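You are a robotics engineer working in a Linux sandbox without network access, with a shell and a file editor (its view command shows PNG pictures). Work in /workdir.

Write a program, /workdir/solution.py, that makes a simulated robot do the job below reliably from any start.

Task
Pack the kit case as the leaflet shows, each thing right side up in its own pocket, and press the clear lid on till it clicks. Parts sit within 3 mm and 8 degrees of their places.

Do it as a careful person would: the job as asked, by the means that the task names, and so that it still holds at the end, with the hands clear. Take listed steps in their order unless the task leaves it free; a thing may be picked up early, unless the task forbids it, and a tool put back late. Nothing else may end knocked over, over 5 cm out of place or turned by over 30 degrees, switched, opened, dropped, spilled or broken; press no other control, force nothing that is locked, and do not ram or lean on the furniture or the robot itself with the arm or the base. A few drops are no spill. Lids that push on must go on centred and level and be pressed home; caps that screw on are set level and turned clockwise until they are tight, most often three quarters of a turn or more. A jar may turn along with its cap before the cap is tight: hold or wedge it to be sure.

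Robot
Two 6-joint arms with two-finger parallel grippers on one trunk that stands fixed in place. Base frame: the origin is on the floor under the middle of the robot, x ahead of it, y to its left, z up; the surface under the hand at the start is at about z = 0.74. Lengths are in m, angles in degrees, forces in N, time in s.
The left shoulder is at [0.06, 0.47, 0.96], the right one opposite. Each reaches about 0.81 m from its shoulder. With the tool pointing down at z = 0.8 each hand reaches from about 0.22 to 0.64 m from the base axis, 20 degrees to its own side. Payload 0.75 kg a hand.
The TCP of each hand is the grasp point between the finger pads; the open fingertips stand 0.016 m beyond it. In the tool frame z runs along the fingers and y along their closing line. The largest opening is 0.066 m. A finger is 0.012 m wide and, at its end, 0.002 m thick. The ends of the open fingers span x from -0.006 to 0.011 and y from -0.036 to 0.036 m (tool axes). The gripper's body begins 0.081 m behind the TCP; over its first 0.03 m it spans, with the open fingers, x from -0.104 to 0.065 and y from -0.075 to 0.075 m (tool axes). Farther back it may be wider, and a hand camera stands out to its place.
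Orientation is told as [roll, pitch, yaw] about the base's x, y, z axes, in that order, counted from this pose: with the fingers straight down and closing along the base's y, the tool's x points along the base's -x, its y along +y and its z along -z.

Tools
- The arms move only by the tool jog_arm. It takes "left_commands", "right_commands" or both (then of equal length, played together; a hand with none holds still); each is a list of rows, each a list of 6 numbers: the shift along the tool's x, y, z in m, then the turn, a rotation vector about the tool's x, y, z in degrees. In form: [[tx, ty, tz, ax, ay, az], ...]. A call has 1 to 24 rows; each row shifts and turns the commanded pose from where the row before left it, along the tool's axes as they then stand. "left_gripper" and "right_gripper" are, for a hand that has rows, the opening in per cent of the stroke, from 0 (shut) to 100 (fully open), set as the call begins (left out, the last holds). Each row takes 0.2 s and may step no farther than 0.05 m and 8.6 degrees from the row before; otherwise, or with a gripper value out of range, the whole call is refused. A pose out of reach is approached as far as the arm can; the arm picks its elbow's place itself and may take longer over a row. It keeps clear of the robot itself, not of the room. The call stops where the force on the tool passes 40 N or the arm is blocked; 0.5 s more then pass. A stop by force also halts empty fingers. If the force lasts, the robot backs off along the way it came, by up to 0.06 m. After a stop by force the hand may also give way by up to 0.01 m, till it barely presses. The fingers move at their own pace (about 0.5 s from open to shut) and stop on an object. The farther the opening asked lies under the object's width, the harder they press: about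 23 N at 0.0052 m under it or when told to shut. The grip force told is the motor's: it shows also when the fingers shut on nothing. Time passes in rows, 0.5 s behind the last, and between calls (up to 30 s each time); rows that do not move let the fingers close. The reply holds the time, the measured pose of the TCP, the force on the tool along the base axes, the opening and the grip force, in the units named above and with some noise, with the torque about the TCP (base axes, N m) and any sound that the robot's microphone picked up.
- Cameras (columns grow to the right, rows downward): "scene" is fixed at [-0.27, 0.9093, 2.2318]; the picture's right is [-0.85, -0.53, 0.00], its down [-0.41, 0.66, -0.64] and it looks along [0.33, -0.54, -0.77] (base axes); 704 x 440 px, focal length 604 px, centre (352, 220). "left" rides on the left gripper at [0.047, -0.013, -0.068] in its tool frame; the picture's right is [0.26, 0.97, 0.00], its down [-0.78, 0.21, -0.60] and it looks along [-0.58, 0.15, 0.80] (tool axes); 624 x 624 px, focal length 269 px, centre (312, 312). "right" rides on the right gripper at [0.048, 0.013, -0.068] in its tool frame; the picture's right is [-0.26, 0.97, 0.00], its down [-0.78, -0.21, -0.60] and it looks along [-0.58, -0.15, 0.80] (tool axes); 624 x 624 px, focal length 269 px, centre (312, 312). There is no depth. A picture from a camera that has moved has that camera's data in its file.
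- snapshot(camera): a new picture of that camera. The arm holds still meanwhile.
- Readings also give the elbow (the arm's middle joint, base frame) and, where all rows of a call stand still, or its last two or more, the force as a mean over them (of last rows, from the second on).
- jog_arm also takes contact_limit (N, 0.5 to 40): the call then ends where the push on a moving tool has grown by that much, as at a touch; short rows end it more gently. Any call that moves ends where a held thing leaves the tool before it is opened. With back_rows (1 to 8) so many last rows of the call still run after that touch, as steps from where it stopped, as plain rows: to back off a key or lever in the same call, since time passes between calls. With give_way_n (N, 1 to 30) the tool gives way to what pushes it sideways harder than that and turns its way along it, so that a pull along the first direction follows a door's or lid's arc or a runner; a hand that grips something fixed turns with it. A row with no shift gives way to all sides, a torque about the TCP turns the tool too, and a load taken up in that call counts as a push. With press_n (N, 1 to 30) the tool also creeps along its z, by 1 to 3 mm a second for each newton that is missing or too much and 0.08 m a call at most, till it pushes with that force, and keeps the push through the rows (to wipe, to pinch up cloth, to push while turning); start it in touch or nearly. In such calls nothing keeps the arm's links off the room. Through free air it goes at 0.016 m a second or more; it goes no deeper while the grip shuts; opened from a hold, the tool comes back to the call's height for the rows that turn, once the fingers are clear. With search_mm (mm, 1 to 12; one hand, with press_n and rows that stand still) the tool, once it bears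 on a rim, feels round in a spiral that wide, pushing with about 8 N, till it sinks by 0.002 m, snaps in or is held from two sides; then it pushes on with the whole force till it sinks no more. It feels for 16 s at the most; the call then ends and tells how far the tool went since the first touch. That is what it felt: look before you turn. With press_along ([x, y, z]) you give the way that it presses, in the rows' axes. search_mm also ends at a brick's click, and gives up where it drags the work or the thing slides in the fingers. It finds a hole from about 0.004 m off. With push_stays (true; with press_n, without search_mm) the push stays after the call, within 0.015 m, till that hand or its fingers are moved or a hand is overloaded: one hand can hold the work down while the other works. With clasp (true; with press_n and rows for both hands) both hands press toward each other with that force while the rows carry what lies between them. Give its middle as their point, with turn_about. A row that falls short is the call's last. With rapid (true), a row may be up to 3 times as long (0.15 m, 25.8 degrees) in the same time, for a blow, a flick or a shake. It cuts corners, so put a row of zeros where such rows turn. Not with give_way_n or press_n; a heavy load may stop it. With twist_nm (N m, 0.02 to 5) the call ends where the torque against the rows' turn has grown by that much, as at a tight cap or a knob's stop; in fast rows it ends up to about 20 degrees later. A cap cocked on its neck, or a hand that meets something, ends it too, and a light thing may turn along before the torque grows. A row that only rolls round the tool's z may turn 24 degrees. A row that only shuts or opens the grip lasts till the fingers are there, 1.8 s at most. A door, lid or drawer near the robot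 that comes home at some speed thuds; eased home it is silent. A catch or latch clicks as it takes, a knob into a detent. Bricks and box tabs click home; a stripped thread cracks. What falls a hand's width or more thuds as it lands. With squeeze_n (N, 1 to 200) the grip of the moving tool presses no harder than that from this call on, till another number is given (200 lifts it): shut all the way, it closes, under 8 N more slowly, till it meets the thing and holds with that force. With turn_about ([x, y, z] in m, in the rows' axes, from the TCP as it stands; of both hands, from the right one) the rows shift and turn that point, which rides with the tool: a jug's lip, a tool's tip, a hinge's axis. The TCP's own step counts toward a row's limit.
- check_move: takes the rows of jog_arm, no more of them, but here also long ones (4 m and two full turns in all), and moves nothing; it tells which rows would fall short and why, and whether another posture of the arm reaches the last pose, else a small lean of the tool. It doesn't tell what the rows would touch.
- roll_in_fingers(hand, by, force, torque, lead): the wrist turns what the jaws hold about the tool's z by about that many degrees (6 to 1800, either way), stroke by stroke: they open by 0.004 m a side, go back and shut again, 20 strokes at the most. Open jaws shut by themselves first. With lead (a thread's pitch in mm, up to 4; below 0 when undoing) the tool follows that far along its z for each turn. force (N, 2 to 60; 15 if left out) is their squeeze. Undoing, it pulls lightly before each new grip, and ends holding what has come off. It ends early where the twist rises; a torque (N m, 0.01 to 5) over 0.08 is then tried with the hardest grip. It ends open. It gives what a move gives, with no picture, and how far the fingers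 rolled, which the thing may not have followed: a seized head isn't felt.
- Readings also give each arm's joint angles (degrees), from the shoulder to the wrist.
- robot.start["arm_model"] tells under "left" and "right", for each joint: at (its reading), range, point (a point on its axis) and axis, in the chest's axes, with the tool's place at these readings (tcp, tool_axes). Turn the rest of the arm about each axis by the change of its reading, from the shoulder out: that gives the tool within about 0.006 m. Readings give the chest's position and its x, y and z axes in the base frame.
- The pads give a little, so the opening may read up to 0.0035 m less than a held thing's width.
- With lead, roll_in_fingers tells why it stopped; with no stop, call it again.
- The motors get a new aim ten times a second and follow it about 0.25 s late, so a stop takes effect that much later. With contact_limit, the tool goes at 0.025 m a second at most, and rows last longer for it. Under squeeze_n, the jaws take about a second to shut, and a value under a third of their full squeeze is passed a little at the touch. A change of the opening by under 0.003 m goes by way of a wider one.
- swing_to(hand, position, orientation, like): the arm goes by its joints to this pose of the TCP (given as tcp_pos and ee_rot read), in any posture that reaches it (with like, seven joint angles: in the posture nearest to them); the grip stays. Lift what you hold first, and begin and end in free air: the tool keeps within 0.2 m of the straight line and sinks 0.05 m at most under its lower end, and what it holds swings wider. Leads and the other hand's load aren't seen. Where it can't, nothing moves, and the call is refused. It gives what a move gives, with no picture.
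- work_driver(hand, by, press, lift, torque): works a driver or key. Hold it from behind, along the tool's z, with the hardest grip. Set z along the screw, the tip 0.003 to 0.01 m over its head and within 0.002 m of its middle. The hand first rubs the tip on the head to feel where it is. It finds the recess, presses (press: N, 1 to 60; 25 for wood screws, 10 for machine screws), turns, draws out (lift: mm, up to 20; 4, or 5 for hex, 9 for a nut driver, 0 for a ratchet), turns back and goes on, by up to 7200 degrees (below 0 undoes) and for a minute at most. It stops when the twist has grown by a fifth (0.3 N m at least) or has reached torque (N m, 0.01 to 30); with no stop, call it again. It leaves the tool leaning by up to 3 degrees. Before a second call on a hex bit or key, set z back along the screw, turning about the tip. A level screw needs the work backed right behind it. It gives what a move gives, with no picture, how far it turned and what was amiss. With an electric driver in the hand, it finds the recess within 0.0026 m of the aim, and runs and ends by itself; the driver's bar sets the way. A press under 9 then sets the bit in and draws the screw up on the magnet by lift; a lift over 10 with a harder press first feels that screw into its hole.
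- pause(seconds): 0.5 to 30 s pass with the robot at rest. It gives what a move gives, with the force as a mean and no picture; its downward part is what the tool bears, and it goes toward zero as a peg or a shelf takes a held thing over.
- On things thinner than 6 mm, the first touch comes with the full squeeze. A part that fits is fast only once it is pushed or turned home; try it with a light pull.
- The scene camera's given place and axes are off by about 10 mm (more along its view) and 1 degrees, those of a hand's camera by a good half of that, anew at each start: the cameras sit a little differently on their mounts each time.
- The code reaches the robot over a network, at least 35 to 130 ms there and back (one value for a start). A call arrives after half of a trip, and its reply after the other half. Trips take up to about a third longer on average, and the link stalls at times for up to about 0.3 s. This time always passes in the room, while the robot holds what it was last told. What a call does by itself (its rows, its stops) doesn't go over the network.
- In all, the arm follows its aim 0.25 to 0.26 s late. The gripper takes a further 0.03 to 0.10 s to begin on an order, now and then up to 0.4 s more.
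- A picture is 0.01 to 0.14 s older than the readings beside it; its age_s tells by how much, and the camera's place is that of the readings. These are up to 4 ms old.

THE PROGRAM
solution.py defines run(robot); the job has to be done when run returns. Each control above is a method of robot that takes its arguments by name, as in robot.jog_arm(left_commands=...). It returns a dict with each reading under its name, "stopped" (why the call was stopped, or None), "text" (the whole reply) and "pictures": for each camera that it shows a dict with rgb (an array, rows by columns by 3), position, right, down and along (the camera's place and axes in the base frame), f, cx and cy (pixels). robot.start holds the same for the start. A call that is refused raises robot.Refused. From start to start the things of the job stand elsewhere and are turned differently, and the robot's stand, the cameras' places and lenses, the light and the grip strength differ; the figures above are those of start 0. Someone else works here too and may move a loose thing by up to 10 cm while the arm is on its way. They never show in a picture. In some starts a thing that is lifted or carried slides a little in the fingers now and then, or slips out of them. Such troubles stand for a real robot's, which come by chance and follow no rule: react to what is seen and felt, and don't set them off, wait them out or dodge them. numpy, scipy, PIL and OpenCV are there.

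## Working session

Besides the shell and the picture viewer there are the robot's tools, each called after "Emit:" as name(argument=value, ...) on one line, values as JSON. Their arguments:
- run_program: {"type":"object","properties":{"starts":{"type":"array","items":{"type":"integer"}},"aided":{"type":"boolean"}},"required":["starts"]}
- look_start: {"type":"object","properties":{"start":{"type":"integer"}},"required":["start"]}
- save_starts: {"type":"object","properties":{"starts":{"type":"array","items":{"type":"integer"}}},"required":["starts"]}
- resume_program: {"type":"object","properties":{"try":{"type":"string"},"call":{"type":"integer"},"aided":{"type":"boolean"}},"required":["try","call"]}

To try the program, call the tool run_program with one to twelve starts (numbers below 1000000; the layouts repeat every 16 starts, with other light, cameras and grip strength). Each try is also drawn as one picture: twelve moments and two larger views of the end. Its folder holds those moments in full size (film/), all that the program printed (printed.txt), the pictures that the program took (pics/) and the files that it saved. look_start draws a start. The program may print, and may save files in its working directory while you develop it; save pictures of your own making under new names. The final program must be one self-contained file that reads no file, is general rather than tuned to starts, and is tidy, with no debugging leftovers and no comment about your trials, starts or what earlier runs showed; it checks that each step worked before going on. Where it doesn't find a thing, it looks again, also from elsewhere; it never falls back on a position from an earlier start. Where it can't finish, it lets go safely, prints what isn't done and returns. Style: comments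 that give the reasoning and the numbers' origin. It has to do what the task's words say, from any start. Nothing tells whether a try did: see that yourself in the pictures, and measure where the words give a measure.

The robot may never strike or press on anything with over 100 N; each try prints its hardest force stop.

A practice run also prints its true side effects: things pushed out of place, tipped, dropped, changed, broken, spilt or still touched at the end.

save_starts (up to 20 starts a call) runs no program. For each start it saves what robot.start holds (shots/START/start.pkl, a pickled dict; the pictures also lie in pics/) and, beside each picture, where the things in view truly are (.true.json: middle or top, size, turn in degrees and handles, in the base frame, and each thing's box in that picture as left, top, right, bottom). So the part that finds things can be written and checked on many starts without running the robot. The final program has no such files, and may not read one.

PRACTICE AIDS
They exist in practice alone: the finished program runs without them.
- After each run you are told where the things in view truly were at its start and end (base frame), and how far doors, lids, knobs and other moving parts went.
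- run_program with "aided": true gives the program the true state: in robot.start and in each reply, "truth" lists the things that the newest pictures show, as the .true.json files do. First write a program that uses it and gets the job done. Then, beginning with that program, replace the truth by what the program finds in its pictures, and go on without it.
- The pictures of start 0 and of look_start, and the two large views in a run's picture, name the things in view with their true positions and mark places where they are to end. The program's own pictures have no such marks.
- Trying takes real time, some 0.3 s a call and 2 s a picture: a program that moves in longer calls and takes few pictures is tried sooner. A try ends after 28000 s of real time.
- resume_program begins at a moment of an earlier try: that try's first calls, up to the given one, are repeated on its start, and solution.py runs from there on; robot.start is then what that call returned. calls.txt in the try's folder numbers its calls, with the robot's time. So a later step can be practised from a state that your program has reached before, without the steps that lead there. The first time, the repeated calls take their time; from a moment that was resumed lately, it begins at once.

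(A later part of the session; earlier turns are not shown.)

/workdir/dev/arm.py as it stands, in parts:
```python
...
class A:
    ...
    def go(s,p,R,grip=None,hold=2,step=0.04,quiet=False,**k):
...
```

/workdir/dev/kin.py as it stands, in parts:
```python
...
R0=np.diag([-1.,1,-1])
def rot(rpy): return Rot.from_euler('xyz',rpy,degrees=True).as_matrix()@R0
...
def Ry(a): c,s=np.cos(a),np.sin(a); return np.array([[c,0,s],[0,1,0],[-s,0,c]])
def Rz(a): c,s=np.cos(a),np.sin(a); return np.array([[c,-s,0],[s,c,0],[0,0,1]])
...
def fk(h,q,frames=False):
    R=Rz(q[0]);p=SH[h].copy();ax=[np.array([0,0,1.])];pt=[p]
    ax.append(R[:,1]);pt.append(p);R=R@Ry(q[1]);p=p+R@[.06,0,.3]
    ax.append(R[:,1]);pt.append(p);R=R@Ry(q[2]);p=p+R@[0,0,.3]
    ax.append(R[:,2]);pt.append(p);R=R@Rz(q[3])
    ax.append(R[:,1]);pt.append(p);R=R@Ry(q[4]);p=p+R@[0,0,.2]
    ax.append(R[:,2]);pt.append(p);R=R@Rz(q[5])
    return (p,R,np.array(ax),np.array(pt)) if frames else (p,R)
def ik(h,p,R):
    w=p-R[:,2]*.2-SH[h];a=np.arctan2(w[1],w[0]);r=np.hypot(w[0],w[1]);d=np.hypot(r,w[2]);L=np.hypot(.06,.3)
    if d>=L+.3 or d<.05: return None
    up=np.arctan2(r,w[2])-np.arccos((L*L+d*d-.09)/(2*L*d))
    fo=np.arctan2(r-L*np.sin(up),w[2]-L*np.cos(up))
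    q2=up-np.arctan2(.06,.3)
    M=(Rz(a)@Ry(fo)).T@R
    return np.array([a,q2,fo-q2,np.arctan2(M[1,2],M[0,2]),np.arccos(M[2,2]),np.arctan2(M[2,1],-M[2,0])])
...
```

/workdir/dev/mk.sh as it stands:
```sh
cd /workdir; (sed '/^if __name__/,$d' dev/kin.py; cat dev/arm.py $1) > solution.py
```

View /tmp/a.png

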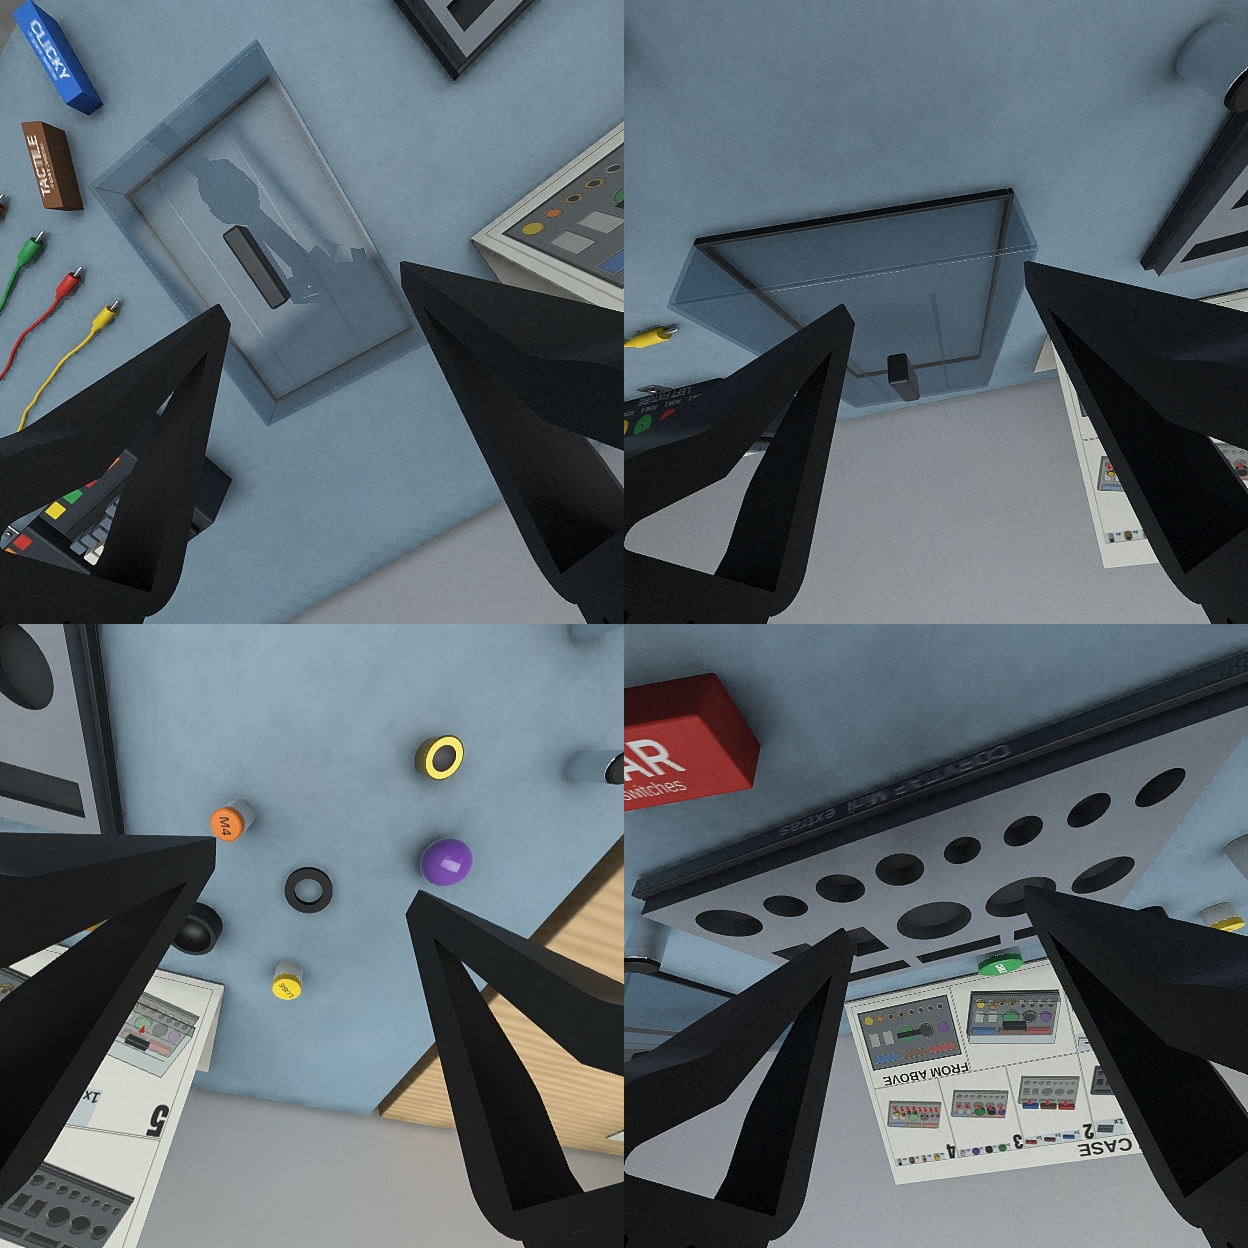

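```bash
cd /workdir; cat > dev/lay.py <<'E'
import pickle,json,glob,numpy as np,cv2,sys
def truth(s):
    T={}
    for f in sorted(glob.glob(f'shots/{s}/pics/*.true.json')):
        d=json.load(open(f))
        for t in (d if isinstance(d,list) else d.get('things',d)): T[(t['name'],tuple(t['centre']))]=t
    return list(T.values())
if __name__=='__main__':
    ims=[]
    for s in map(int,sys.argv[1:]):
        p=pickle.load(open(f'shots/{s}/start.pkl','rb'))['pictures']['scene']
        K=np.array([[p['f'],0,p['cx']],[0,p['f'],p['cy']],[0,0,1]]);R=np.array([p['right'],p['down'],p['along']])
        res=.0025;H=K@R@np.c_[[0,-res,0],[-res,0,0],np.array([.9,.6,.75])-p['position']]
        im=cv2.warpPerspective(p['rgb'],H,(560,300),flags=cv2.WARP_INVERSE_MAP|cv2.INTER_CUBIC)
        for t in truth(s):
            c=t['centre'];u=((.6-c[1])/res,(.9-c[0])/res)
            b=cv2.boxPoints((u,(t['size'][1]/res,t['size'][0]/res),-t['yaw']));cv2.polylines(im,[b.round().astype(np.int32)],True,(255,0,255),1)
        for y in(.47,-.47):
            for r in(.598,.716):cv2.circle(im,(int((.6-y)/res),int(.84/res)),int(r/res),(255,255,0),1)
        cv2.putText(im,str(s),(5,20),0,.7,(255,0,0),2);ims.append(im)
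    cv2.imwrite('/tmp/a.png',np.vstack([np.hstack(ims[i:i+2]) for i in range(0,len(ims),2)])[...,::-1])
E
python dev/lay.py 0 1 2 3 4 5 6 7
```

```text
(no output)
```

View /tmp/a.png

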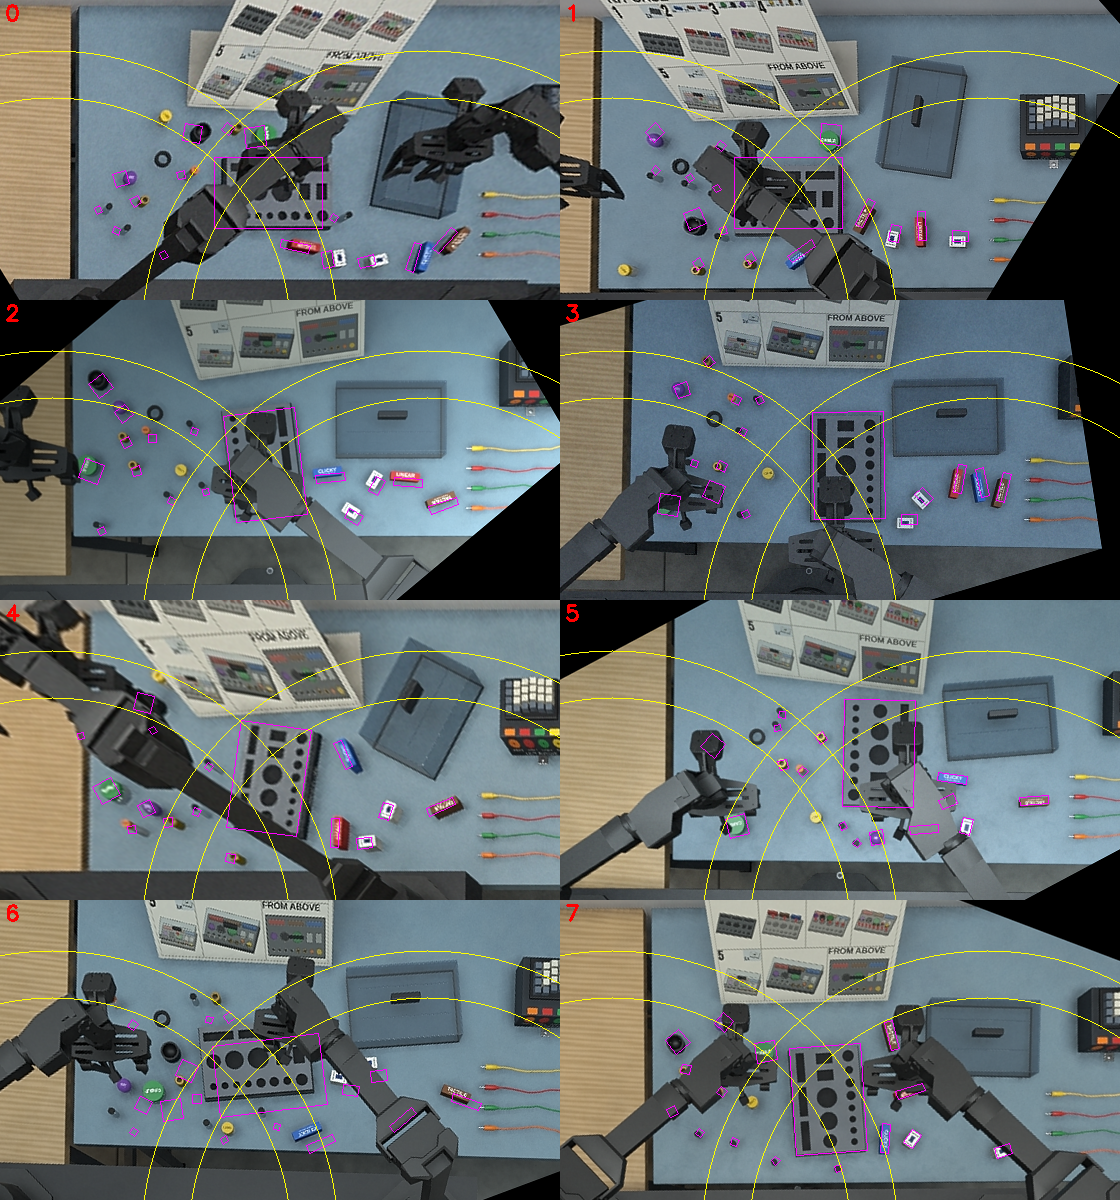

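```bash
cd /workdir; cat dev/e3.py; cat dev/t5.py; python dev/t5.py | head -90
```

```text
def run(robot):
    a=A(robot,'right');h='right';T=[]
    def rec(tag,o):
        T.append((tag,o['time'],a.p.copy(),a.R.copy(),{k:v for k,v in o.items() if k.startswith(h) or k.startswith('chest')}))
    R=Rz(np.radians(45))@R0
    a.go([.42,-.1,.9],R);rec('go',a.go([.42,-.1,.83],R,hold=0))
    for i in range(10): rec('pause',robot.pause(seconds=.5))
    for i in range(8): rec('zero',a.go(a.p,R,hold=0,quiet=True))
    u=np.array([1,1,0])/2**.5;v=np.array([-1,1,0])/2**.5;w=np.array([0,0,1.])
    for nm,d,n,st in [('t',v,10,.0007),('r',u,10,.0007),('z',-w,12,.002)]:
        for sg in (1,-1,-1,1):
            for i in range(n): rec(nm+str(sg),a.go(a.p+d*st*sg,R,hold=0,quiet=True))
    pickle.dump(T,open('log.pkl','wb'))
import sys;sys.path.insert(0,'dev')
from kin import *
import pickle
T=pickle.load(open('runs/005_start0/log.pkl','rb'))
B=Rz(np.radians(45));p0=T[0][2]
for tag,t,p,R,o in T:
    e=(np.array(o['right_tcp_pos'])-p0)@B*1000;c=(p-p0)@B*1000
    dq=np.degrees(canon('right',o['right_joint angles'])-ik('right',p,R))
    print('%5s %5.1f c %5.1f %5.1f %5.1f  m %5.1f %5.1f %5.1f'%(tag,t,*c,*e),'dq',' '.join('%5.2f'%x for x in dq[[0,1,2,4]]),'F',' '.join('%3.0f'%x for x in np.array(o['right_force'])@B))
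   go   3.1 c   0.0   0.0   0.0  m   4.5   0.5   8.7 dq  0.02 -0.39 -1.04  0.42 F   6  -1   5
pause   4.2 c   0.0   0.0   0.0  m   4.6   0.5   7.5 dq  0.02 -0.19 -0.94  0.22 F   5   0   5
pause   5.2 c   0.0   0.0   0.0  m   4.4   0.6   7.1 dq  0.02 -0.19 -0.94  0.22 F   4  -1   6
pause   6.2 c   0.0   0.0   0.0  m   4.3   0.6   6.5 dq  0.02 -0.19 -0.84  0.22 F   2  -1   4
pause   7.3 c   0.0   0.0   0.0  m   4.1   0.7   6.1 dq  0.02 -0.19 -0.84  0.22 F   2  -0   4
pause   8.3 c   0.0   0.0   0.0  m   3.5   0.7   5.9 dq  0.02 -0.19 -0.84  0.22 F   1   1   4
pause   9.3 c   0.0   0.0   0.0  m   3.4   0.7   5.6 dq  0.02 -0.19 -0.74  0.22 F   1   0   5
pause  10.4 c   0.0   0.0   0.0  m   3.5   0.8   5.3 dq  0.02 -0.09 -0.74  0.22 F  -0   0   4
pause  11.4 c   0.0   0.0   0.0  m   3.4   0.8   5.0 dq  0.02 -0.09 -0.74  0.22 F  -0   0   3
pause  12.4 c   0.0   0.0   0.0  m   3.3   0.9   4.8 dq  0.02 -0.09 -0.74  0.22 F  -1  -1   3
pause  13.5 c   0.0   0.0   0.0  m   3.3   1.1   4.5 dq  0.02 -0.09 -0.74  0.12 F  -2  -1   4
 zero  14.2 c   0.0   0.0   0.0  m   3.1   1.1   4.4 dq  0.02 -0.09 -0.64  0.12 F  -1   1   3
 zero  15.0 c   0.0   0.0   0.0  m   3.0   1.2   4.2 dq  0.02 -0.09 -0.64  0.12 F  -1   0   4
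 zero  15.7 c   0.0   0.0   0.0  m   3.0   1.3   4.1 dq  0.02  0.01 -0.64  0.12 F  -1  -1   3
 zero  16.5 c   0.0   0.0   0.0  m   3.0   1.3   4.0 dq  0.02  0.01 -0.64  0.12 F  -2   0   4
 zero  17.2 c   0.0   0.0   0.0  m   2.9   1.3   3.9 dq  0.12  0.01 -0.64  0.12 F  -2   1   3
 zero  18.0 c   0.0   0.0   0.0  m   2.8   1.3   3.8 dq  0.12  0.01 -0.64  0.12 F  -2  -0   4
 zero  18.7 c   0.0   0.0   0.0  m   2.8   1.3   3.6 dq  0.12  0.01 -0.64  0.12 F  -3  -0   3
 zero  19.5 c   0.0   0.0   0.0  m   2.8   1.3   3.5 dq  0.12  0.01 -0.64  0.12 F  -2  -0   2
   t1  20.2 c  -0.0   0.7   0.0  m   2.8   1.3   3.2 dq  0.04  0.01 -0.53  0.02 F   9  -0   4
   t1  21.0 c  -0.0   1.4   0.0  m   2.6   1.3   2.9 dq -0.04  0.01 -0.53  0.02 F   9   0   4
   t1  21.7 c  -0.0   2.1   0.0  m   1.6   1.6   1.8 dq -0.12  0.00 -0.32 -0.08 F  11  -0   4
   t1  22.4 c  -0.0   2.8   0.0  m   1.3   2.6   1.5 dq -0.10  0.00 -0.22 -0.08 F  10  -0   4
   t1  23.2 c  -0.0   3.5   0.0  m   1.1   2.7   1.3 dq -0.17 -0.00 -0.21 -0.09 F   8  -0   3
   t1  23.9 c  -0.0   4.2   0.0  m   1.1   3.3   1.3 dq -0.15 -0.00 -0.21 -0.09 F  -1  -0   2
   t1  24.7 c  -0.0   4.9   0.0  m   1.1   3.8   1.2 dq -0.23 -0.01 -0.20 -0.09 F   0  -1   2
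   t1  25.4 c  -0.0   5.6   0.0  m   0.9   4.5   1.1 dq -0.21 -0.01 -0.20 -0.09 F   0  -0   2
   t1  26.2 c  -0.0   6.3   0.0  m   0.8   5.0   1.0 dq -0.18  0.09 -0.19 -0.10 F   1  -0   2
   t1  26.9 c  -0.0   7.0   0.0  m   1.0   5.4   0.7 dq -0.26  0.08 -0.18 -0.10 F  -9  -1   0
  t-1  27.7 c  -0.0   6.3   0.0  m   1.1   5.4   0.7 dq -0.18  0.09 -0.19 -0.10 F  -9  -0   1
  t-1  28.4 c  -0.0   5.6   0.0  m   1.1   5.4   0.7 dq -0.11  0.09 -0.20 -0.09 F  -7  -0   1
  t-1  29.2 c  -0.0   4.9   0.0  m   1.1   5.4   0.6 dq -0.03  0.09 -0.20 -0.09 F   6   1   2
  t-1  29.9 c  -0.0   4.2   0.0  m   1.0   5.5   0.5 dq  0.05  0.10 -0.21 -0.09 F  -0   1   1
  t-1  30.7 c  -0.0   3.5   0.0  m   1.0   5.4   0.5 dq  0.13  0.10 -0.21 -0.09 F  -1   1   1
  t-1  31.4 c  -0.0   2.8   0.0  m   0.9   4.3   0.7 dq  0.10  0.10 -0.22 -0.08 F   1   0   1
  t-1  32.2 c  -0.0   2.1   0.0  m   0.6   3.4   0.6 dq  0.08  0.10 -0.22 -0.08 F   2   2   1
  t-1  32.9 c  -0.0   1.4   0.0  m   0.8   2.6   0.4 dq  0.06  0.11 -0.23 -0.08 F   2  -0  -0
  t-1  33.7 c  -0.0   0.7   0.0  m   0.8   1.9   0.3 dq  0.04  0.11 -0.13 -0.08 F   3   1   2
  t-1  34.4 c   0.0   0.0   0.0  m   0.8   0.9   0.2 dq  0.02  0.11 -0.14 -0.08 F   4  -1   2
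  t-1  35.1 c   0.0  -0.7   0.0  m   0.6   0.2   0.2 dq -0.01  0.11 -0.14 -0.07 F   4   0   2
  t-1  35.9 c   0.0  -1.4   0.0  m   0.6   0.1   0.1 dq  0.07  0.11 -0.14 -0.07 F   3   1   2
  t-1  36.6 c   0.0  -2.1   0.0  m   0.6  -0.6   0.0 dq  0.05  0.12 -0.14 -0.07 F   5   1   3
  t-1  37.4 c   0.0  -2.8   0.0  m   0.6  -1.3  -0.1 dq  0.13  0.12 -0.15 -0.07 F   5   1   2
  t-1  38.1 c   0.0  -3.5   0.0  m   0.7  -2.1  -0.1 dq  0.10  0.12 -0.15 -0.07 F  -5  -0   0
  t-1  38.9 c   0.0  -4.2   0.0  m   0.7  -2.3  -0.1 dq  0.18  0.12 -0.15 -0.07 F  -4  -0   1
  t-1  39.6 c   0.0  -4.9   0.0  m   0.6  -3.4  -0.1 dq  0.06  0.12 -0.15 -0.07 F  -5   1   1
  t-1  40.4 c   0.0  -5.6   0.0  m   0.6  -4.4   0.0 dq  0.04  0.12 -0.15 -0.07 F  -6   1   0
  t-1  41.1 c   0.0  -6.3   0.0  m   0.6  -5.2   0.1 dq  0.01  0.12 -0.15 -0.07 F   5   1   2
  t-1  41.9 c   0.0  -7.0   0.0  m   0.6  -5.9  -0.2 dq -0.01  0.12 -0.15 -0.17 F   4  -1   2
   t1  42.6 c   0.0  -6.3   0.0  m   0.6  -6.1  -0.2 dq -0.09  0.12 -0.15 -0.07 F  -1   0   0
   t1  43.4 c   0.0  -5.6   0.0  m   0.6  -6.1  -0.3 dq -0.16  0.12 -0.15 -0.07 F  -1  -1   2
   t1  44.1 c   0.0  -4.9   0.0  m   0.6  -6.1  -0.3 dq -0.24  0.12 -0.15 -0.17 F  -1   0   0
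   t1  44.9 c   0.0  -4.2   0.0  m   0.6  -5.6  -0.3 dq -0.22  0.22 -0.15 -0.17 F  -5   0   0
   t1  45.6 c   0.0  -3.5   0.0  m   0.6  -4.7  -0.3 dq -0.20  0.12 -0.15 -0.17 F   5  -0   0
   t1  46.4 c   0.0  -2.8   0.0  m   0.5  -3.9  -0.4 dq -0.17  0.12 -0.15 -0.17 F   7  -1   2
   t1  47.1 c   0.0  -2.1   0.0  m   0.2  -3.2  -0.5 dq -0.15  0.22 -0.04 -0.17 F  -4  -0   0
   t1  47.9 c   0.0  -1.4   0.0  m   0.4  -2.3  -0.6 dq -0.23  0.21 -0.14 -0.17 F  -4  -0   1
   t1  48.6 c   0.0  -0.7   0.0  m   0.1  -1.4  -0.5 dq -0.21  0.21 -0.04 -0.17 F   7  -1   3
   t1  49.3 c   0.0   0.0   0.0  m   0.1  -1.3  -0.7 dq -0.18  0.21 -0.04 -0.18 F   6  -0   2
   r1  50.1 c   0.7   0.0   0.0  m   0.2  -0.6  -0.7 dq -0.18  0.07  0.22 -0.30 F  -4   0  -0
   r1  50.8 c   1.4   0.0   0.0  m   0.3  -0.6  -0.6 dq -0.18 -0.06  0.48 -0.42 F -11  -1  -0
   r1  51.6 c   2.1   0.0   0.0  m   0.4  -0.5  -0.1 dq -0.18 -0.20  0.54 -0.44 F -19  -1  -1
   r1  52.3 c   2.8   0.0   0.0  m   1.3  -0.5   0.6 dq -0.18 -0.34  0.70 -0.46 F -21  -0  -0
   r1  53.1 c   3.5   0.0   0.0  m   2.8  -0.5   2.9 dq -0.18 -0.48  0.36 -0.18 F -22  -1   0
   r1  53.8 c   4.2   0.0   0.0  m   3.7  -0.6   3.7 dq -0.08 -0.42  0.22 -0.00 F -23  -0   0
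   r1  54.6 c   4.9   0.0   0.0  m   4.7  -0.4   3.9 dq -0.08 -0.46  0.19 -0.03 F -23  -1   1
   r1  55.3 c   5.6   0.0   0.0  m   4.9  -0.4   4.0 dq -0.08 -0.60  0.45 -0.15 F -20  -1   0
   r1  56.1 c   6.3   0.0   0.0  m   5.7  -0.5   3.5 dq -0.08 -0.44  0.32 -0.08 F -22  -1   0
   r1  56.8 c   7.0   0.0   0.0  m   6.4  -0.4   3.7 dq -0.07 -0.48  0.28 -0.00 F -23  -1   0
  r-1  57.6 c   6.3   0.0   0.0  m   6.5  -0.3   3.8 dq -0.08 -0.34  0.02  0.12 F -17  -0   2
  r-1  58.3 c   5.6   0.0   0.0  m   6.5   0.1   3.8 dq  0.02 -0.20 -0.25  0.25 F  -6  -1   1
  r-1  59.0 c   4.9   0.0   0.0  m   6.6   0.4   3.5 dq  0.02 -0.06 -0.51  0.37 F  -3  -1   3
  r-1  59.8 c   4.2   0.0   0.0  m   6.5   0.4   3.3 dq  0.02  0.08 -0.78  0.50 F   8  -1   3
  r-1  60.5 c   3.5   0.0   0.0  m   5.4   0.3   1.8 dq  0.02  0.22 -0.74  0.42 F  11   0   3
  r-1  61.3 c   2.8   0.0   0.0  m   5.2   0.4   1.6 dq  0.02  0.36 -0.90  0.44 F  11  -0   2
  r-1  62.0 c   2.1   0.0   0.0  m   4.1   0.6   0.3 dq  0.02  0.50 -0.96  0.46 F  13  -0   2
  r-1  62.8 c   1.4   0.0   0.0  m   3.3   0.5  -0.6 dq  0.02  0.64 -1.02  0.58 F  12  -1   1
  r-1  63.5 c   0.7   0.0   0.0  m   1.9   0.1  -2.2 dq  0.02  0.77 -0.88  0.50 F  15  -0   1
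  r-1  64.3 c   0.0   0.0   0.0  m   0.9   0.4  -3.3 dq  0.02  0.91 -0.94  0.52 F  15   0   1
  r-1  65.0 c  -0.7  -0.0   0.0  m  -0.6   0.4  -5.1 dq  0.01  1.05 -0.79  0.34 F  17  -0   1
  r-1  65.8 c  -1.4  -0.0   0.0  m  -2.4   0.4  -7.3 dq  0.01  1.18 -0.55  0.26 F  18  -0  -1
  r-1  66.5 c  -2.1  -0.0   0.0  m  -2.5   0.4  -7.4 dq  0.01  1.32 -0.80  0.38 F  18   1  -1
  r-1  67.3 c  -2.8  -0.0   0.0  m  -3.7   0.4  -8.8 dq  0.01  1.36 -0.65  0.30 F  19  -1  -2
  r-1  68.0 c  -3.5  -0.0   0.0  m  -4.2   0.4  -9.1 dq  0.01  1.49 -0.81  0.42 F  20   1  -2
  r-1  68.8 c  -4.2  -0.0   0.0  m  -4.6   0.5  -9.4 dq  0.01  1.63 -0.96  0.43 F  20   0  -3
  r-1  69.5 c  -4.9  -0.0   0.0  m  -6.6   0.4 -12.0 dq  0.01  1.76 -0.61  0.25 F  21  -1  -4
  r-1  70.2 c  -5.6  -0.0   0.0  m  -6.7   0.4 -12.0 dq  0.01  1.79 -0.76  0.37 F  21  -1  -3
  r-1  71.0 c  -6.3  -0.0   0.0  m  -8.5   0.4 -13.5 dq  0.01  1.93 -0.71  0.28 F  23  -0  -4
  r-1  71.8 c  -7.0  -0.0   0.0  m  -9.1   0.5 -13.7 dq  0.00  2.06 -0.76  0.40 F  25   1  -4
   r1  72.5 c  -6.3  -0.0   0.0  m  -9.3   0.5 -13.5 dq  0.01  1.83 -0.51  0.28 F  20   0  -5
```

```bash
cd /workdir; df -h . | tail -1; python - <<'E'
import sys;sys.path.insert(0,'dev')
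from kin import *
import pickle
for s in list(range(16))+[116,117,118]:
    S=pickle.load(open(f'shots/{s}/start.pkl','rb'))
    h='right';p=S['pictures'][h];R=rot(S[h+'_ee_rot']);Rc=np.array([p['right'],p['down'],p['along']]).T
    print(s,round(p['f'],1),round(S['pictures']['left']['f'],1),p['cx'],p['rgb'].shape,(R.T@(p['position']-np.array(S[h+'_tcp_pos']))*1000).round(1),(R.T@Rc)[:,2].round(3),S['left_tcp_pos'],S['right_tcp_pos'],S['left_joint angles'][4:],S['right_joint angles'][4:])
print(p['position'],p['right'],[k for k in S],[k for k in p])
E
cat > dev/e5.py <<'E'
def run(robot):
    h='right';a=A(robot,h);T=[];rng=np.random.default_rng(1);t0=time.time()
    print('start wall',time.time())
    def qread(o): return ik(h,np.array(o[h+'_tcp_pos']),rot(o[h+'_ee_rot']))
    def send(qs):
        rows=[]
        for q in qs:
            p,R=fk(h,q);rows.append(list(a.R.T@(p-a.p))+list(np.degrees(Rot.from_matrix(a.R.T@R).as_rotvec())));a.p,a.R=p,R
        a.last=robot.jog_arm(right_commands=rows);return a.last
    for p,az,t in [([.42,-.45,.9],0,0),([.62,-.47,.88],0,10),([.72,-.47,.88],0,35)]:
        R=Rz(np.radians(az))@Ry(-np.radians(t))@R0
        a.go(p,R);q0=ik(h,np.array(p),R)
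        for i in range(45):
            q=qread(a.last)
            sg=np.where(rng.random(6)<.5+np.clip(np.degrees(q0-q)*.4,-.5,.5),1,-1)
            u=np.radians(sg*rng.random(6)*np.where(sg>0,[.6,1.4,1.4,1.1,1.1,1.1],[.6,3.2,1.4,1.1,1.1,1.1]))
            n=1+i%3
            o=send([q+u]*n+[q])
            T.append((q0,q,u,n,qread(o),o['time'],o[h+'_joint angles'],o[h+'_force']))
    pickle.dump(T,open('log.pkl','wb'))
    print('wall',time.time()-t0)
    print(robot.check_move(right_commands=[[0,0,0,0,0,0]]))
    print(robot.check_move(right_commands=[[0,0,0.4,0,0,0]]))
    for d in ([.45,-.45,.92],[.45,-.45,.925]):
        o=robot.swing_to(hand=h,position=d,orientation=[0,0,0]);print(o['text'])
    o=robot.pause(seconds=25);print(o['text'])
E
sh dev/mk.sh dev/e5.py
```

```text
/dev/vda        252G  1.8G   80G   3% /
0 269.1 269.1 312.0 (624, 624, 3) [ 47.5  12.8 -67.7] [-0.577 -0.155  0.802] [0.3269, 0.136, 0.9993] [0.3266, -0.1367, 1.0386] [0.0, 83.6, 51.3] [0.0, 91.0, 51.3]
1 269.1 269.1 312.0 (624, 624, 3) [ 47.7  13.1 -67.4] [-0.576 -0.151  0.803] [0.3505, 0.2281, 1.0392] [0.3385, -0.1029, 0.9887] [0.1, 87.6, 39.6] [0.0, 85.2, 52.7]
2 269.1 269.1 312.0 (624, 624, 3) [ 47.8  13.  -67.2] [-0.578 -0.154  0.801] [0.3828, 0.2738, 1.058] [0.3411, -0.0929, 1.0382] [0.0, 91.2, 31.2] [0.0, 95.7, 53.3]
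3 269.1 269.1 312.0 (624, 624, 3) [ 47.7  12.9 -67.3] [-0.577 -0.153  0.802] [0.3722, 0.1904, 0.9843] [0.2738, -0.0965, 1.0571] [0.0, 80.4, 41.7] [0.0, 94.9, 60.0]
4 269.1 269.1 312.0 (624, 624, 3) [ 48.   12.3 -66.7] [-0.578 -0.153  0.802] [0.3504, 0.2286, 1.0226] [0.3275, -0.1346, 1.0428] [0.0, 84.4, 39.6] [0.0, 92.1, 51.3]
5 269.1 269.1 312.0 (624, 624, 3) [ 47.   12.6 -67.1] [-0.576 -0.154  0.803] [0.3453, 0.0795, 0.9891] [0.3273, -0.2607, 1.0857] [0.0, 88.1, 53.8] [-0.1, 94.8, 38.0]
6 269.1 269.1 312.0 (624, 624, 3) [ 47.8  12.9 -67.4] [-0.576 -0.154  0.802] [0.3263, 0.1381, 1.0315] [0.3692, -0.1975, 1.029] [0.0, 89.5, 51.2] [0.0, 87.9, 41.3]
7 269.1 269.1 312.0 (624, 624, 3) [ 47.7  12.3 -67.5] [-0.578 -0.154  0.801] [0.3982, 0.1269, 0.9562] [0.3734, -0.1879, 0.995] [0.0, 81.9, 45.2] [0.0, 82.4, 41.9]
8 269.1 269.1 312.0 (624, 624, 3) [ 47.8  12.4 -67.3] [-0.577 -0.152  0.802] [0.3203, 0.1519, 1.0351] [0.331, -0.126, 1.0445] [0.0, 88.9, 50.6] [0.0, 93.1, 51.7]
9 269.1 269.1 312.0 (624, 624, 3) [ 47.2  12.8 -67.6] [-0.576 -0.155  0.803] [0.3661, 0.2023, 1.0403] [0.3375, -0.1068, 1.0144] [0.0, 89.6, 41.1] [-0.1, 89.5, 52.5]
10 269.1 269.1 312.0 (624, 624, 3) [ 48.   12.1 -67. ] [-0.577 -0.153  0.803] [0.327, 0.1357, 0.9929] [0.3285, -0.1328, 1.0012] [0.2, 82.6, 51.2] [-0.1, 84.3, 51.5]
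11 269.1 269.1 312.0 (624, 624, 3) [ 47.7  12.5 -67. ] [-0.577 -0.151  0.803] [0.2766, 0.0876, 1.0681] [0.3475, -0.2331, 1.0452] [0.0, 98.0, 60.4] [0.0, 88.5, 39.5]
12 269.1 269.1 312.0 (624, 624, 3) [ 47.8  12.7 -66.7] [-0.577 -0.154  0.802] [0.3743, 0.1863, 0.9779] [0.3316, -0.1244, 1.0281] [0.0, 79.6, 42.0] [0.0, 90.0, 51.8]
13 269.1 269.1 312.0 (624, 624, 3) [ 46.9  12.7 -67.5] [-0.577 -0.152  0.803] [0.282, 0.0674, 1.0677] [0.3173, -0.1569, 1.0263] [0.0, 100.5, 61.1] [0.1, 86.8, 50.4]
14 269.1 269.1 312.0 (624, 624, 3) [ 47.8  12.7 -67.4] [-0.578 -0.154  0.801] [0.3726, 0.3293, 1.024] [0.2865, -0.0442, 1.0467] [0.1, 83.2, 24.0] [0.1, 99.6, 61.9]
15 269.1 269.1 312.0 (624, 624, 3) [ 47.6  12.4 -67.7] [-0.576 -0.154  0.803] [0.3437, 0.0845, 1.0402] [0.3505, -0.2284, 1.0494] [0.1, 97.7, 53.5] [0.0, 89.6, 39.8]
116 269.1 269.1 312.0 (624, 624, 3) [ 47.7  12.9 -67.4] [-0.577 -0.153  0.802] [0.3827, 0.2236, 1.0371] [0.3892, -0.1521, 0.979] [0.0, 89.0, 37.4] [0.0, 83.2, 43.9]
117 269.1 269.1 312.0 (624, 624, 3) [ 47.   12.9 -67.3] [-0.577 -0.152  0.803] [0.3472, 0.0709, 1.0312] [0.4081, -0.3279, 1.0714] [0.0, 97.7, 54.2] [0.0, 93.6, 22.1]
118 269.1 269.1 312.0 (624, 624, 3) [ 47.5  12.4 -67.3] [-0.577 -0.151  0.802] [0.3801, 0.1751, 0.9887] [0.335, -0.1164, 1.0267] [0.0, 82.6, 42.6] [0.0, 90.6, 52.0]
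[ 0.2879 -0.1035  1.0942] [ 0.2546  0.967  -0.008 ] ['stopped', 'text', 'time', 'left_tcp_pos', 'left_ee_rot', 'left_force', 'left_torque', 'left_finger_gap', 'left_grasp_force', 'left_joint angles', 'left_elbow', 'right_tcp_pos', 'right_ee_rot', 'right_force', 'right_torque', 'right_finger_gap', 'right_grasp_force', 'right_joint angles', 'right_elbow', 'chest position', 'chest axes', 'pictures', 'arm_model'] ['position', 'right', 'down', 'along', 'f', 'cx', 'cy', 'age_s', 'rgb']
```

Emit:
run_program(starts=[0,3,7], aided=true)

```text
start 0: the program ran to its end; ended at 192 s after 143 calls; force stops 0; side effects: none; picture: runs/008_start0/film.png
truly, at the start (base frame, m): kit case middle [0.418, -0.07, 0.751], turned -90.0 degrees; red switch box middle [0.285, -0.137, 0.751], turned 79.0 degrees; brown switch box middle [0.3, -0.511, 0.751], turned 139.0 degrees; blue switch box middle [0.258, -0.433, 0.751], turned -18.0 degrees; white controller pack middle [0.253, -0.218, 0.751], turned 99.0 degrees; white controller pack middle [0.248, -0.316, 0.751], turned 14.0 degrees; purple ball middle [0.453, 0.298, 0.757], turned 108.0 degrees; black ball seat middle [0.568, 0.12, 0.751], turned -10.0 degrees; cable tin middle [0.559, -0.037, 0.752], turned 7.0 degrees; tenting leg middle [0.356, -0.234, 0.757], turned -35.0 degrees; tenting leg middle [0.264, 0.192, 0.757], turned 30.0 degrees; tenting leg middle [0.377, 0.355, 0.757], turned 27.0 degrees; tenting leg middle [0.324, 0.31, 0.757], turned -21.0 degrees; brass knob middle [0.579, 0.031, 0.751], turned 140.0 degrees; brass knob middle [0.398, 0.262, 0.751], turned -60.0 degrees; screw vial middle [0.463, 0.148, 0.76], turned 14.0 degrees
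truly, at the end (base frame, m): kit case middle [0.418, -0.07, 0.751], turned -90.0 degrees; red switch box middle [0.285, -0.137, 0.751], turned 79.0 degrees; brown switch box middle [0.3, -0.511, 0.751], turned 139.0 degrees; blue switch box middle [0.258, -0.433, 0.751], turned -18.0 degrees; white controller pack middle [0.253, -0.218, 0.751], turned 99.0 degrees; white controller pack middle [0.248, -0.316, 0.751], turned 14.0 degrees; purple ball middle [0.453, 0.298, 0.757], turned 108.0 degrees; black ball seat middle [0.568, 0.12, 0.751], turned -10.0 degrees; cable tin middle [0.559, -0.037, 0.752], turned 7.0 degrees; tenting leg middle [0.356, -0.234, 0.757], turned -35.0 degrees; tenting leg middle [0.264, 0.192, 0.757], turned 30.0 degrees; tenting leg middle [0.377, 0.355, 0.757], turned 27.0 degrees; tenting leg middle [0.324, 0.31, 0.757], turned -21.0 degrees; brass knob middle [0.579, 0.031, 0.751], turned 140.0 degrees; brass knob middle [0.398, 0.262, 0.751], turned -60.0 degrees; screw vial middle [0.463, 0.148, 0.76], turned 14.0 degrees
 knob', 'centre': [0.579, 0.031, 0.751], 'size': [0.022, 0.022, 0.022], 'yaw': 140.0, 'tilt': 0, 'foot_top_z': [0.74, 0.762]}, {'name': 'brass knob', 'centre': [0.398, 0.262, 0.751], 'size': [0.022, 0.022, 0.022], 'yaw': -60.0, 'tilt': 0, 'foot_top_z': [0.74, 0.762]}, {'name': 'screw vial', 'centre': [0.463, 0.148, 0.76], 'size': [0.019, 0.019, 0.04], 'yaw': 14.0, 'tilt': 0, 'foot_top_z': [0.74, 0.78]}], 'pictures': {}}
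time: 165.8
left_tcp_pos: [0.3271, 0.1359, 0.9988]
left_ee_rot: [0.6, 0.6, 0.0]
left_force: [0.3, 0.1, -0.5]
left_torque: [-0.03, 0.04, 0.02]
left_finger_gap: 0.0661
left_grasp_force: 0.1
left_joint angles: [51.3, 14.6, 0.0, 82.5, 0.1, 83.8, 51.2]
left_elbow: [0.1431, 0.366, 1.235]
right_tcp_pos: [0.4509, -0.4504, 0.9062]
right_ee_rot: [0.2, 1.6, -0.2]
right_force: [17.0, 0.7, -3.2]
right_torque: [0.1, -0.38, 0.01]
right_finger_gap: 0.0661
right_grasp_force: 0.2
right_joint angles: [2.8, 13.4, 0.0, 102.7, 0.3, 65.5, 2.7]
right_elbow: [0.1871, -0.4641, 1.238]
chest position: [0.0002, 0.0, 0.9598]
chest axes: [[1.0, 0.0, 0.0], [0.0, 1.0, 0.0], [0.0, 0.0, 1.0]]
time: 166.6
left_tcp_pos: [0.3272, 0.1359, 0.9988]
left_ee_rot: [0.6, 0.6, 0.0]
left_force: [0.4, -0.9, -0.9]
left_torque: [-0.04, 0.02, 0.02]
left_finger_gap: 0.0661
left_grasp_force: 0.2
left_joint angles: [51.3, 14.6, 0.0, 82.5, 0.1, 83.8, 51.2]
left_elbow: [0.1431, 0.366, 1.235]
right_tcp_pos: [0.4473, -0.4508, 0.9084]
right_ee_rot: [0.0, 2.2, -0.1]
right_force: [7.0, -0.5, -5.5]
right_torque: [0.09, -0.33, 0.0]
right_finger_gap: 0.0661
right_grasp_force: 0.1
right_joint angles: [2.8, 13.1, 0.0, 102.8, 0.1, 66.4, 2.8]
right_elbow: [0.186, -0.464, 1.239]
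chest position: [0.0002, 0.0, 0.9598]
chest axes: [[1.0, 0.0, 0.0], [0.0, 1.0, 0.0], [0.0, 0.0, 1.0]]
time: 192.1
left_tcp_pos: [0.3272, 0.1359, 0.9988]
left_ee_rot: [0.6, 0.6, 0.0]
left_force: [0.1, -0.4, 0.3]
left_mean force: [-0.05, 0.03, 0.04]
left_torque: [-0.03, 0.01, 0.01]
left_finger_gap: 0.0661
left_grasp_force: 0.0
left_joint angles: [51.3, 14.6, 0.0, 82.5, 0.1, 83.8, 51.2]
left_elbow: [0.1431, 0.366, 1.235]
right_tcp_pos: [0.4474, -0.4501, 0.9125]
right_ee_rot: [0.0, 1.8, 0.0]
right_force: [5.7, 0.5, -3.0]
right_mean force: [6.83, -0.03, -4.25]
right_torque: [0.07, -0.09, 0.03]
right_finger_gap: 0.0661
right_grasp_force: 0.0
right_joint angles: [2.9, 12.4, 0.0, 102.8, 0.1, 66.6, 2.8]
right_elbow: [0.1819, -0.4639, 1.2399]
chest position: [0.0002, 0.0, 0.9598]
chest axes: [[1.0, 0.0, 0.0], [0.0, 1.0, 0.0], [0.0, 0.0, 1.0]]

start 3: the program ran to its end; ended at 199 s after 143 calls; force stops 0; side effects: none; picture: runs/008_start3/film.png
truly, at the start (base frame, m): kit case middle [0.487, -0.122, 0.751], turned 1.0 degrees; red switch box middle [0.454, -0.398, 0.751], turned -10.0 degrees; brown switch box middle [0.432, -0.509, 0.751], turned -14.0 degrees; blue switch box middle [0.445, -0.455, 0.751], turned 11.0 degrees; white controller pack middle [0.41, -0.309, 0.751], turned -45.0 degrees; white controller pack middle [0.353, -0.272, 0.751], turned 0.0 degrees; purple ball middle [0.676, 0.296, 0.757], turned -69.0 degrees; black ball seat middle [0.422, 0.216, 0.751], turned -112.0 degrees; cable tin middle [0.388, 0.328, 0.752], turned -99.0 degrees; tenting leg middle [0.492, 0.265, 0.757], turned 68.0 degrees; tenting leg middle [0.572, 0.143, 0.757], turned 151.0 degrees; tenting leg middle [0.651, 0.101, 0.757], turned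 -158.0 degrees; tenting leg middle [0.366, 0.136, 0.757], turned -156.0 degrees; brass knob middle [0.485, 0.196, 0.751], turned -115.0 degrees; brass knob middle [0.747, 0.228, 0.751], turned 42.0 degrees; screw vial middle [0.651, 0.16, 0.76], turned 62.0 degrees
truly, at the end (base frame, m): kit case middle [0.487, -0.122, 0.751], turned 1.0 degrees; red switch box middle [0.454, -0.398, 0.751], turned -10.0 degrees; brown switch box middle [0.432, -0.509, 0.751], turned -14.0 degrees; blue switch box middle [0.445, -0.455, 0.751], turned 11.0 degrees; white controller pack middle [0.41, -0.309, 0.751], turned -45.0 degrees; white controller pack middle [0.353, -0.272, 0.751], turned 0.0 degrees; purple ball middle [0.676, 0.296, 0.757], turned -69.0 degrees; black ball seat middle [0.422, 0.216, 0.751], turned -112.0 degrees; cable tin middle [0.388, 0.328, 0.752], turned -99.0 degrees; tenting leg middle [0.492, 0.265, 0.757], turned 68.0 degrees; tenting leg middle [0.572, 0.143, 0.757], turned 151.0 degrees; tenting leg middle [0.651, 0.101, 0.757], turned -158.0 degrees; tenting leg middle [0.366, 0.136, 0.757], turned -156.0 degrees; brass knob middle [0.485, 0.196, 0.751], turned -115.0 degrees; brass knob middle [0.747, 0.228, 0.751], turned 42.0 degrees; screw vial middle [0.651, 0.16, 0.76], turned 62.0 degrees
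 [0.485, 0.196, 0.751], 'size': [0.022, 0.022, 0.022], 'yaw': -115.0, 'tilt': 0, 'foot_top_z': [0.74, 0.762]}, {'name': 'brass knob', 'centre': [0.747, 0.228, 0.751], 'size': [0.022, 0.022, 0.022], 'yaw': 42.0, 'tilt': 0, 'foot_top_z': [0.74, 0.762]}, {'name': 'screw vial', 'centre': [0.651, 0.16, 0.76], 'size': [0.019, 0.019, 0.04], 'yaw': 62.0, 'tilt': 0, 'foot_top_z': [0.74, 0.78]}], 'pictures': {}}
time: 172.6
left_tcp_pos: [0.3724, 0.1904, 0.9842]
left_ee_rot: [0.5, 0.7, -0.1]
left_force: [0.0, -0.1, -0.8]
left_torque: [-0.02, 0.0, 0.04]
left_finger_gap: 0.0661
left_grasp_force: 0.0
left_joint angles: [41.8, 13.3, 0.0, 87.1, 0.1, 80.5, 41.6]
left_elbow: [0.1549, 0.3851, 1.238]
right_tcp_pos: [0.4505, -0.4506, 0.9059]
right_ee_rot: [0.1, 1.6, -0.1]
right_force: [14.6, -0.3, -2.3]
right_torque: [0.12, -0.32, 0.01]
right_finger_gap: 0.0661
right_grasp_force: 0.2
right_joint angles: [2.8, 13.4, 0.0, 102.8, 0.2, 65.5, 2.7]
right_elbow: [0.1871, -0.4639, 1.238]
chest position: [0.0001, -0.0, 0.9597]
chest axes: [[1.0, -0.0001, 0.0], [0.0001, 1.0, 0.0], [0.0, 0.0, 1.0]]
time: 173.4
left_tcp_pos: [0.3725, 0.1904, 0.9842]
left_ee_rot: [0.5, 0.7, -0.1]
left_force: [-0.2, 0.0, 0.4]
left_torque: [0.01, -0.01, 0.04]
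left_finger_gap: 0.0661
left_grasp_force: 0.1
left_joint angles: [41.8, 13.3, 0.0, 87.1, 0.1, 80.5, 41.6]
left_elbow: [0.1549, 0.3851, 1.238]
right_tcp_pos: [0.447, -0.4507, 0.9089]
right_ee_rot: [0.0, 2.2, -0.1]
right_force: [6.2, -0.6, -5.5]
right_torque: [0.1, -0.28, -0.01]
right_finger_gap: 0.0661
right_grasp_force: 0.0
right_joint angles: [2.8, 12.9, 0.0, 102.9, 0.1, 66.5, 2.8]
right_elbow: [0.1849, -0.4639, 1.2391]
chest position: [0.0001, -0.0, 0.9597]
chest axes: [[1.0, 0.0, 0.0], [0.0, 1.0, 0.0], [0.0, 0.0, 1.0]]
time: 199.0
left_tcp_pos: [0.3725, 0.1904, 0.9842]
left_ee_rot: [0.5, 0.7, -0.1]
left_force: [0.2, 0.9, 0.5]
left_mean force: [-0.01, -0.04, -0.03]
left_torque: [-0.02, 0.0, -0.03]
left_finger_gap: 0.0661
left_grasp_force: 0.1
left_joint angles: [41.8, 13.3, 0.0, 87.1, 0.1, 80.5, 41.6]
left_elbow: [0.1549, 0.3851, 1.238]
right_tcp_pos: [0.4475, -0.4503, 0.913]
right_ee_rot: [-0.1, 1.8, 0.0]
right_force: [5.2, 0.0, -2.6]
right_mean force: [5.71, -0.01, -4.07]
right_torque: [0.0, -0.05, 0.0]
right_finger_gap: 0.0661
right_grasp_force: 0.0
right_joint angles: [2.9, 12.4, 0.0, 102.7, 0.0, 66.7, 2.8]
right_elbow: [0.182, -0.4641, 1.2398]
chest position: [0.0001, -0.0, 0.9597]
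chest axes: [[1.0, 0.0, 0.0], [0.0, 1.0, 0.0], [0.0, 0.0, 1.0]]

start 7: the program ran to its end; ended at 199 s after 143 calls; force stops 0; side effects: none; picture: runs/008_start7/film.png
truly, at the start (base frame, m): kit case middle [0.403, -0.07, 0.751], turned 4.0 degrees; red switch box middle [0.423, -0.275, 0.751], turned 108.0 degrees; brown switch box middle [0.563, -0.229, 0.751], turned -165.0 degrees; blue switch box middle [0.305, -0.213, 0.751], turned 177.0 degrees; white controller pack middle [0.304, -0.28, 0.751], turned -126.0 degrees; white controller pack middle [0.273, -0.507, 0.751], turned -162.0 degrees; purple ball middle [0.595, 0.192, 0.757], turned 48.0 degrees; black ball seat middle [0.547, 0.307, 0.751], turned -49.0 degrees; cable tin middle [0.522, 0.086, 0.752], turned -80.0 degrees; tenting leg middle [0.231, -0.094, 0.757], turned -71.0 degrees; tenting leg middle [0.319, 0.251, 0.757], turned 53.0 degrees; tenting leg middle [0.296, 0.164, 0.757], turned 70.0 degrees; tenting leg middle [0.249, 0.062, 0.757], turned 135.0 degrees; brass knob middle [0.372, 0.319, 0.751], turned 27.0 degrees; brass knob middle [0.478, 0.286, 0.751], turned 169.0 degrees; screw vial middle [0.422, 0.196, 0.76], turned -41.0 degrees
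truly, at the end (base frame, m): kit case middle [0.403, -0.07, 0.751], turned 4.0 degrees; red switch box middle [0.423, -0.275, 0.751], turned 108.0 degrees; brown switch box middle [0.563, -0.229, 0.751], turned -165.0 degrees; blue switch box middle [0.305, -0.213, 0.751], turned 177.0 degrees; white controller pack middle [0.304, -0.28, 0.751], turned -126.0 degrees; white controller pack middle [0.273, -0.507, 0.751], turned -162.0 degrees; purple ball middle [0.595, 0.192, 0.757], turned 48.0 degrees; black ball seat middle [0.547, 0.307, 0.751], turned -49.0 degrees; cable tin middle [0.522, 0.086, 0.752], turned -80.0 degrees; tenting leg middle [0.231, -0.094, 0.757], turned -71.0 degrees; tenting leg middle [0.319, 0.251, 0.757], turned 53.0 degrees; tenting leg middle [0.296, 0.164, 0.757], turned 70.0 degrees; tenting leg middle [0.249, 0.062, 0.757], turned 135.0 degrees; brass knob middle [0.372, 0.319, 0.751], turned 27.0 degrees; brass knob middle [0.478, 0.286, 0.751], turned 169.0 degrees; screw vial middle [0.422, 0.196, 0.76], turned -41.0 degrees
entre': [0.372, 0.319, 0.751], 'size': [0.022, 0.022, 0.022], 'yaw': 27.0, 'tilt': 0, 'foot_top_z': [0.74, 0.762]}, {'name': 'brass knob', 'centre': [0.478, 0.286, 0.751], 'size': [0.022, 0.022, 0.022], 'yaw': 169.0, 'tilt': 0, 'foot_top_z': [0.74, 0.762]}, {'name': 'screw vial', 'centre': [0.422, 0.196, 0.76], 'size': [0.019, 0.019, 0.04], 'yaw': -41.0, 'tilt': 0, 'foot_top_z': [0.74, 0.78]}], 'pictures': {}}
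time: 172.7
left_tcp_pos: [0.3979, 0.1269, 0.9564]
left_ee_rot: [0.5, 0.2, -0.2]
left_force: [-0.8, 0.2, -0.4]
left_torque: [0.0, 0.02, -0.03]
left_finger_gap: 0.066
left_grasp_force: 0.1
left_joint angles: [45.5, 26.5, 0.0, 72.4, -0.1, 81.7, 45.3]
left_elbow: [0.191, 0.3371, 1.202]
right_tcp_pos: [0.4505, -0.4504, 0.9068]
right_ee_rot: [0.1, 1.6, 0.0]
right_force: [13.9, 0.0, -3.1]
right_torque: [0.12, -0.38, -0.02]
right_finger_gap: 0.066
right_grasp_force: 0.1
right_joint angles: [2.8, 13.3, 0.0, 102.7, 0.2, 65.6, 2.6]
right_elbow: [0.1869, -0.4641, 1.2379]
chest position: [-0.0, 0.0001, 0.96]
chest axes: [[1.0, -0.0001, 0.0], [0.0001, 1.0, 0.0], [0.0, 0.0, 1.0]]
time: 173.5
left_tcp_pos: [0.3979, 0.1269, 0.9564]
left_ee_rot: [0.5, 0.2, -0.2]
left_force: [-0.8, 0.2, 0.5]
left_torque: [0.03, -0.03, -0.01]
left_finger_gap: 0.066
left_grasp_force: 0.0
left_joint angles: [45.5, 26.5, 0.0, 72.4, -0.1, 81.7, 45.3]
left_elbow: [0.191, 0.3371, 1.202]
right_tcp_pos: [0.4469, -0.4506, 0.9089]
right_ee_rot: [-0.1, 2.2, 0.0]
right_force: [5.8, 0.3, -5.6]
right_torque: [0.01, -0.37, 0.0]
right_finger_gap: 0.066
right_grasp_force: 0.0
right_joint angles: [2.8, 12.9, 0.0, 102.9, 0.1, 66.5, 2.7]
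right_elbow: [0.1851, -0.4641, 1.2391]
chest position: [-0.0, 0.0001, 0.96]
chest axes: [[1.0, 0.0, 0.0], [0.0, 1.0, 0.0], [0.0, 0.0, 1.0]]
time: 199.1
left_tcp_pos: [0.3979, 0.1269, 0.9564]
left_ee_rot: [0.5, 0.2, -0.2]
left_force: [-0.4, -0.3, -0.8]
left_mean force: [-0.01, -0.06, 0.01]
left_torque: [-0.02, -0.01, 0.01]
left_finger_gap: 0.066
left_grasp_force: 0.0
left_joint angles: [45.5, 26.5, 0.0, 72.4, -0.1, 81.7, 45.3]
left_elbow: [0.191, 0.3371, 1.202]
right_tcp_pos: [0.4476, -0.4504, 0.9132]
right_ee_rot: [0.0, 1.7, 0.0]
right_force: [4.1, 0.5, -2.4]
right_mean force: [5.26, 0.09, -3.99]
right_torque: [0.03, -0.09, 0.01]
right_finger_gap: 0.066
right_grasp_force: 0.2
right_joint angles: [2.9, 12.4, 0.0, 102.7, 0.1, 66.7, 2.8]
right_elbow: [0.182, -0.4641, 1.2398]
chest position: [-0.0, 0.0001, 0.96]
chest axes: [[1.0, 0.0, 0.0], [0.0, 1.0, 0.0], [0.0, 0.0, 1.0]]
```

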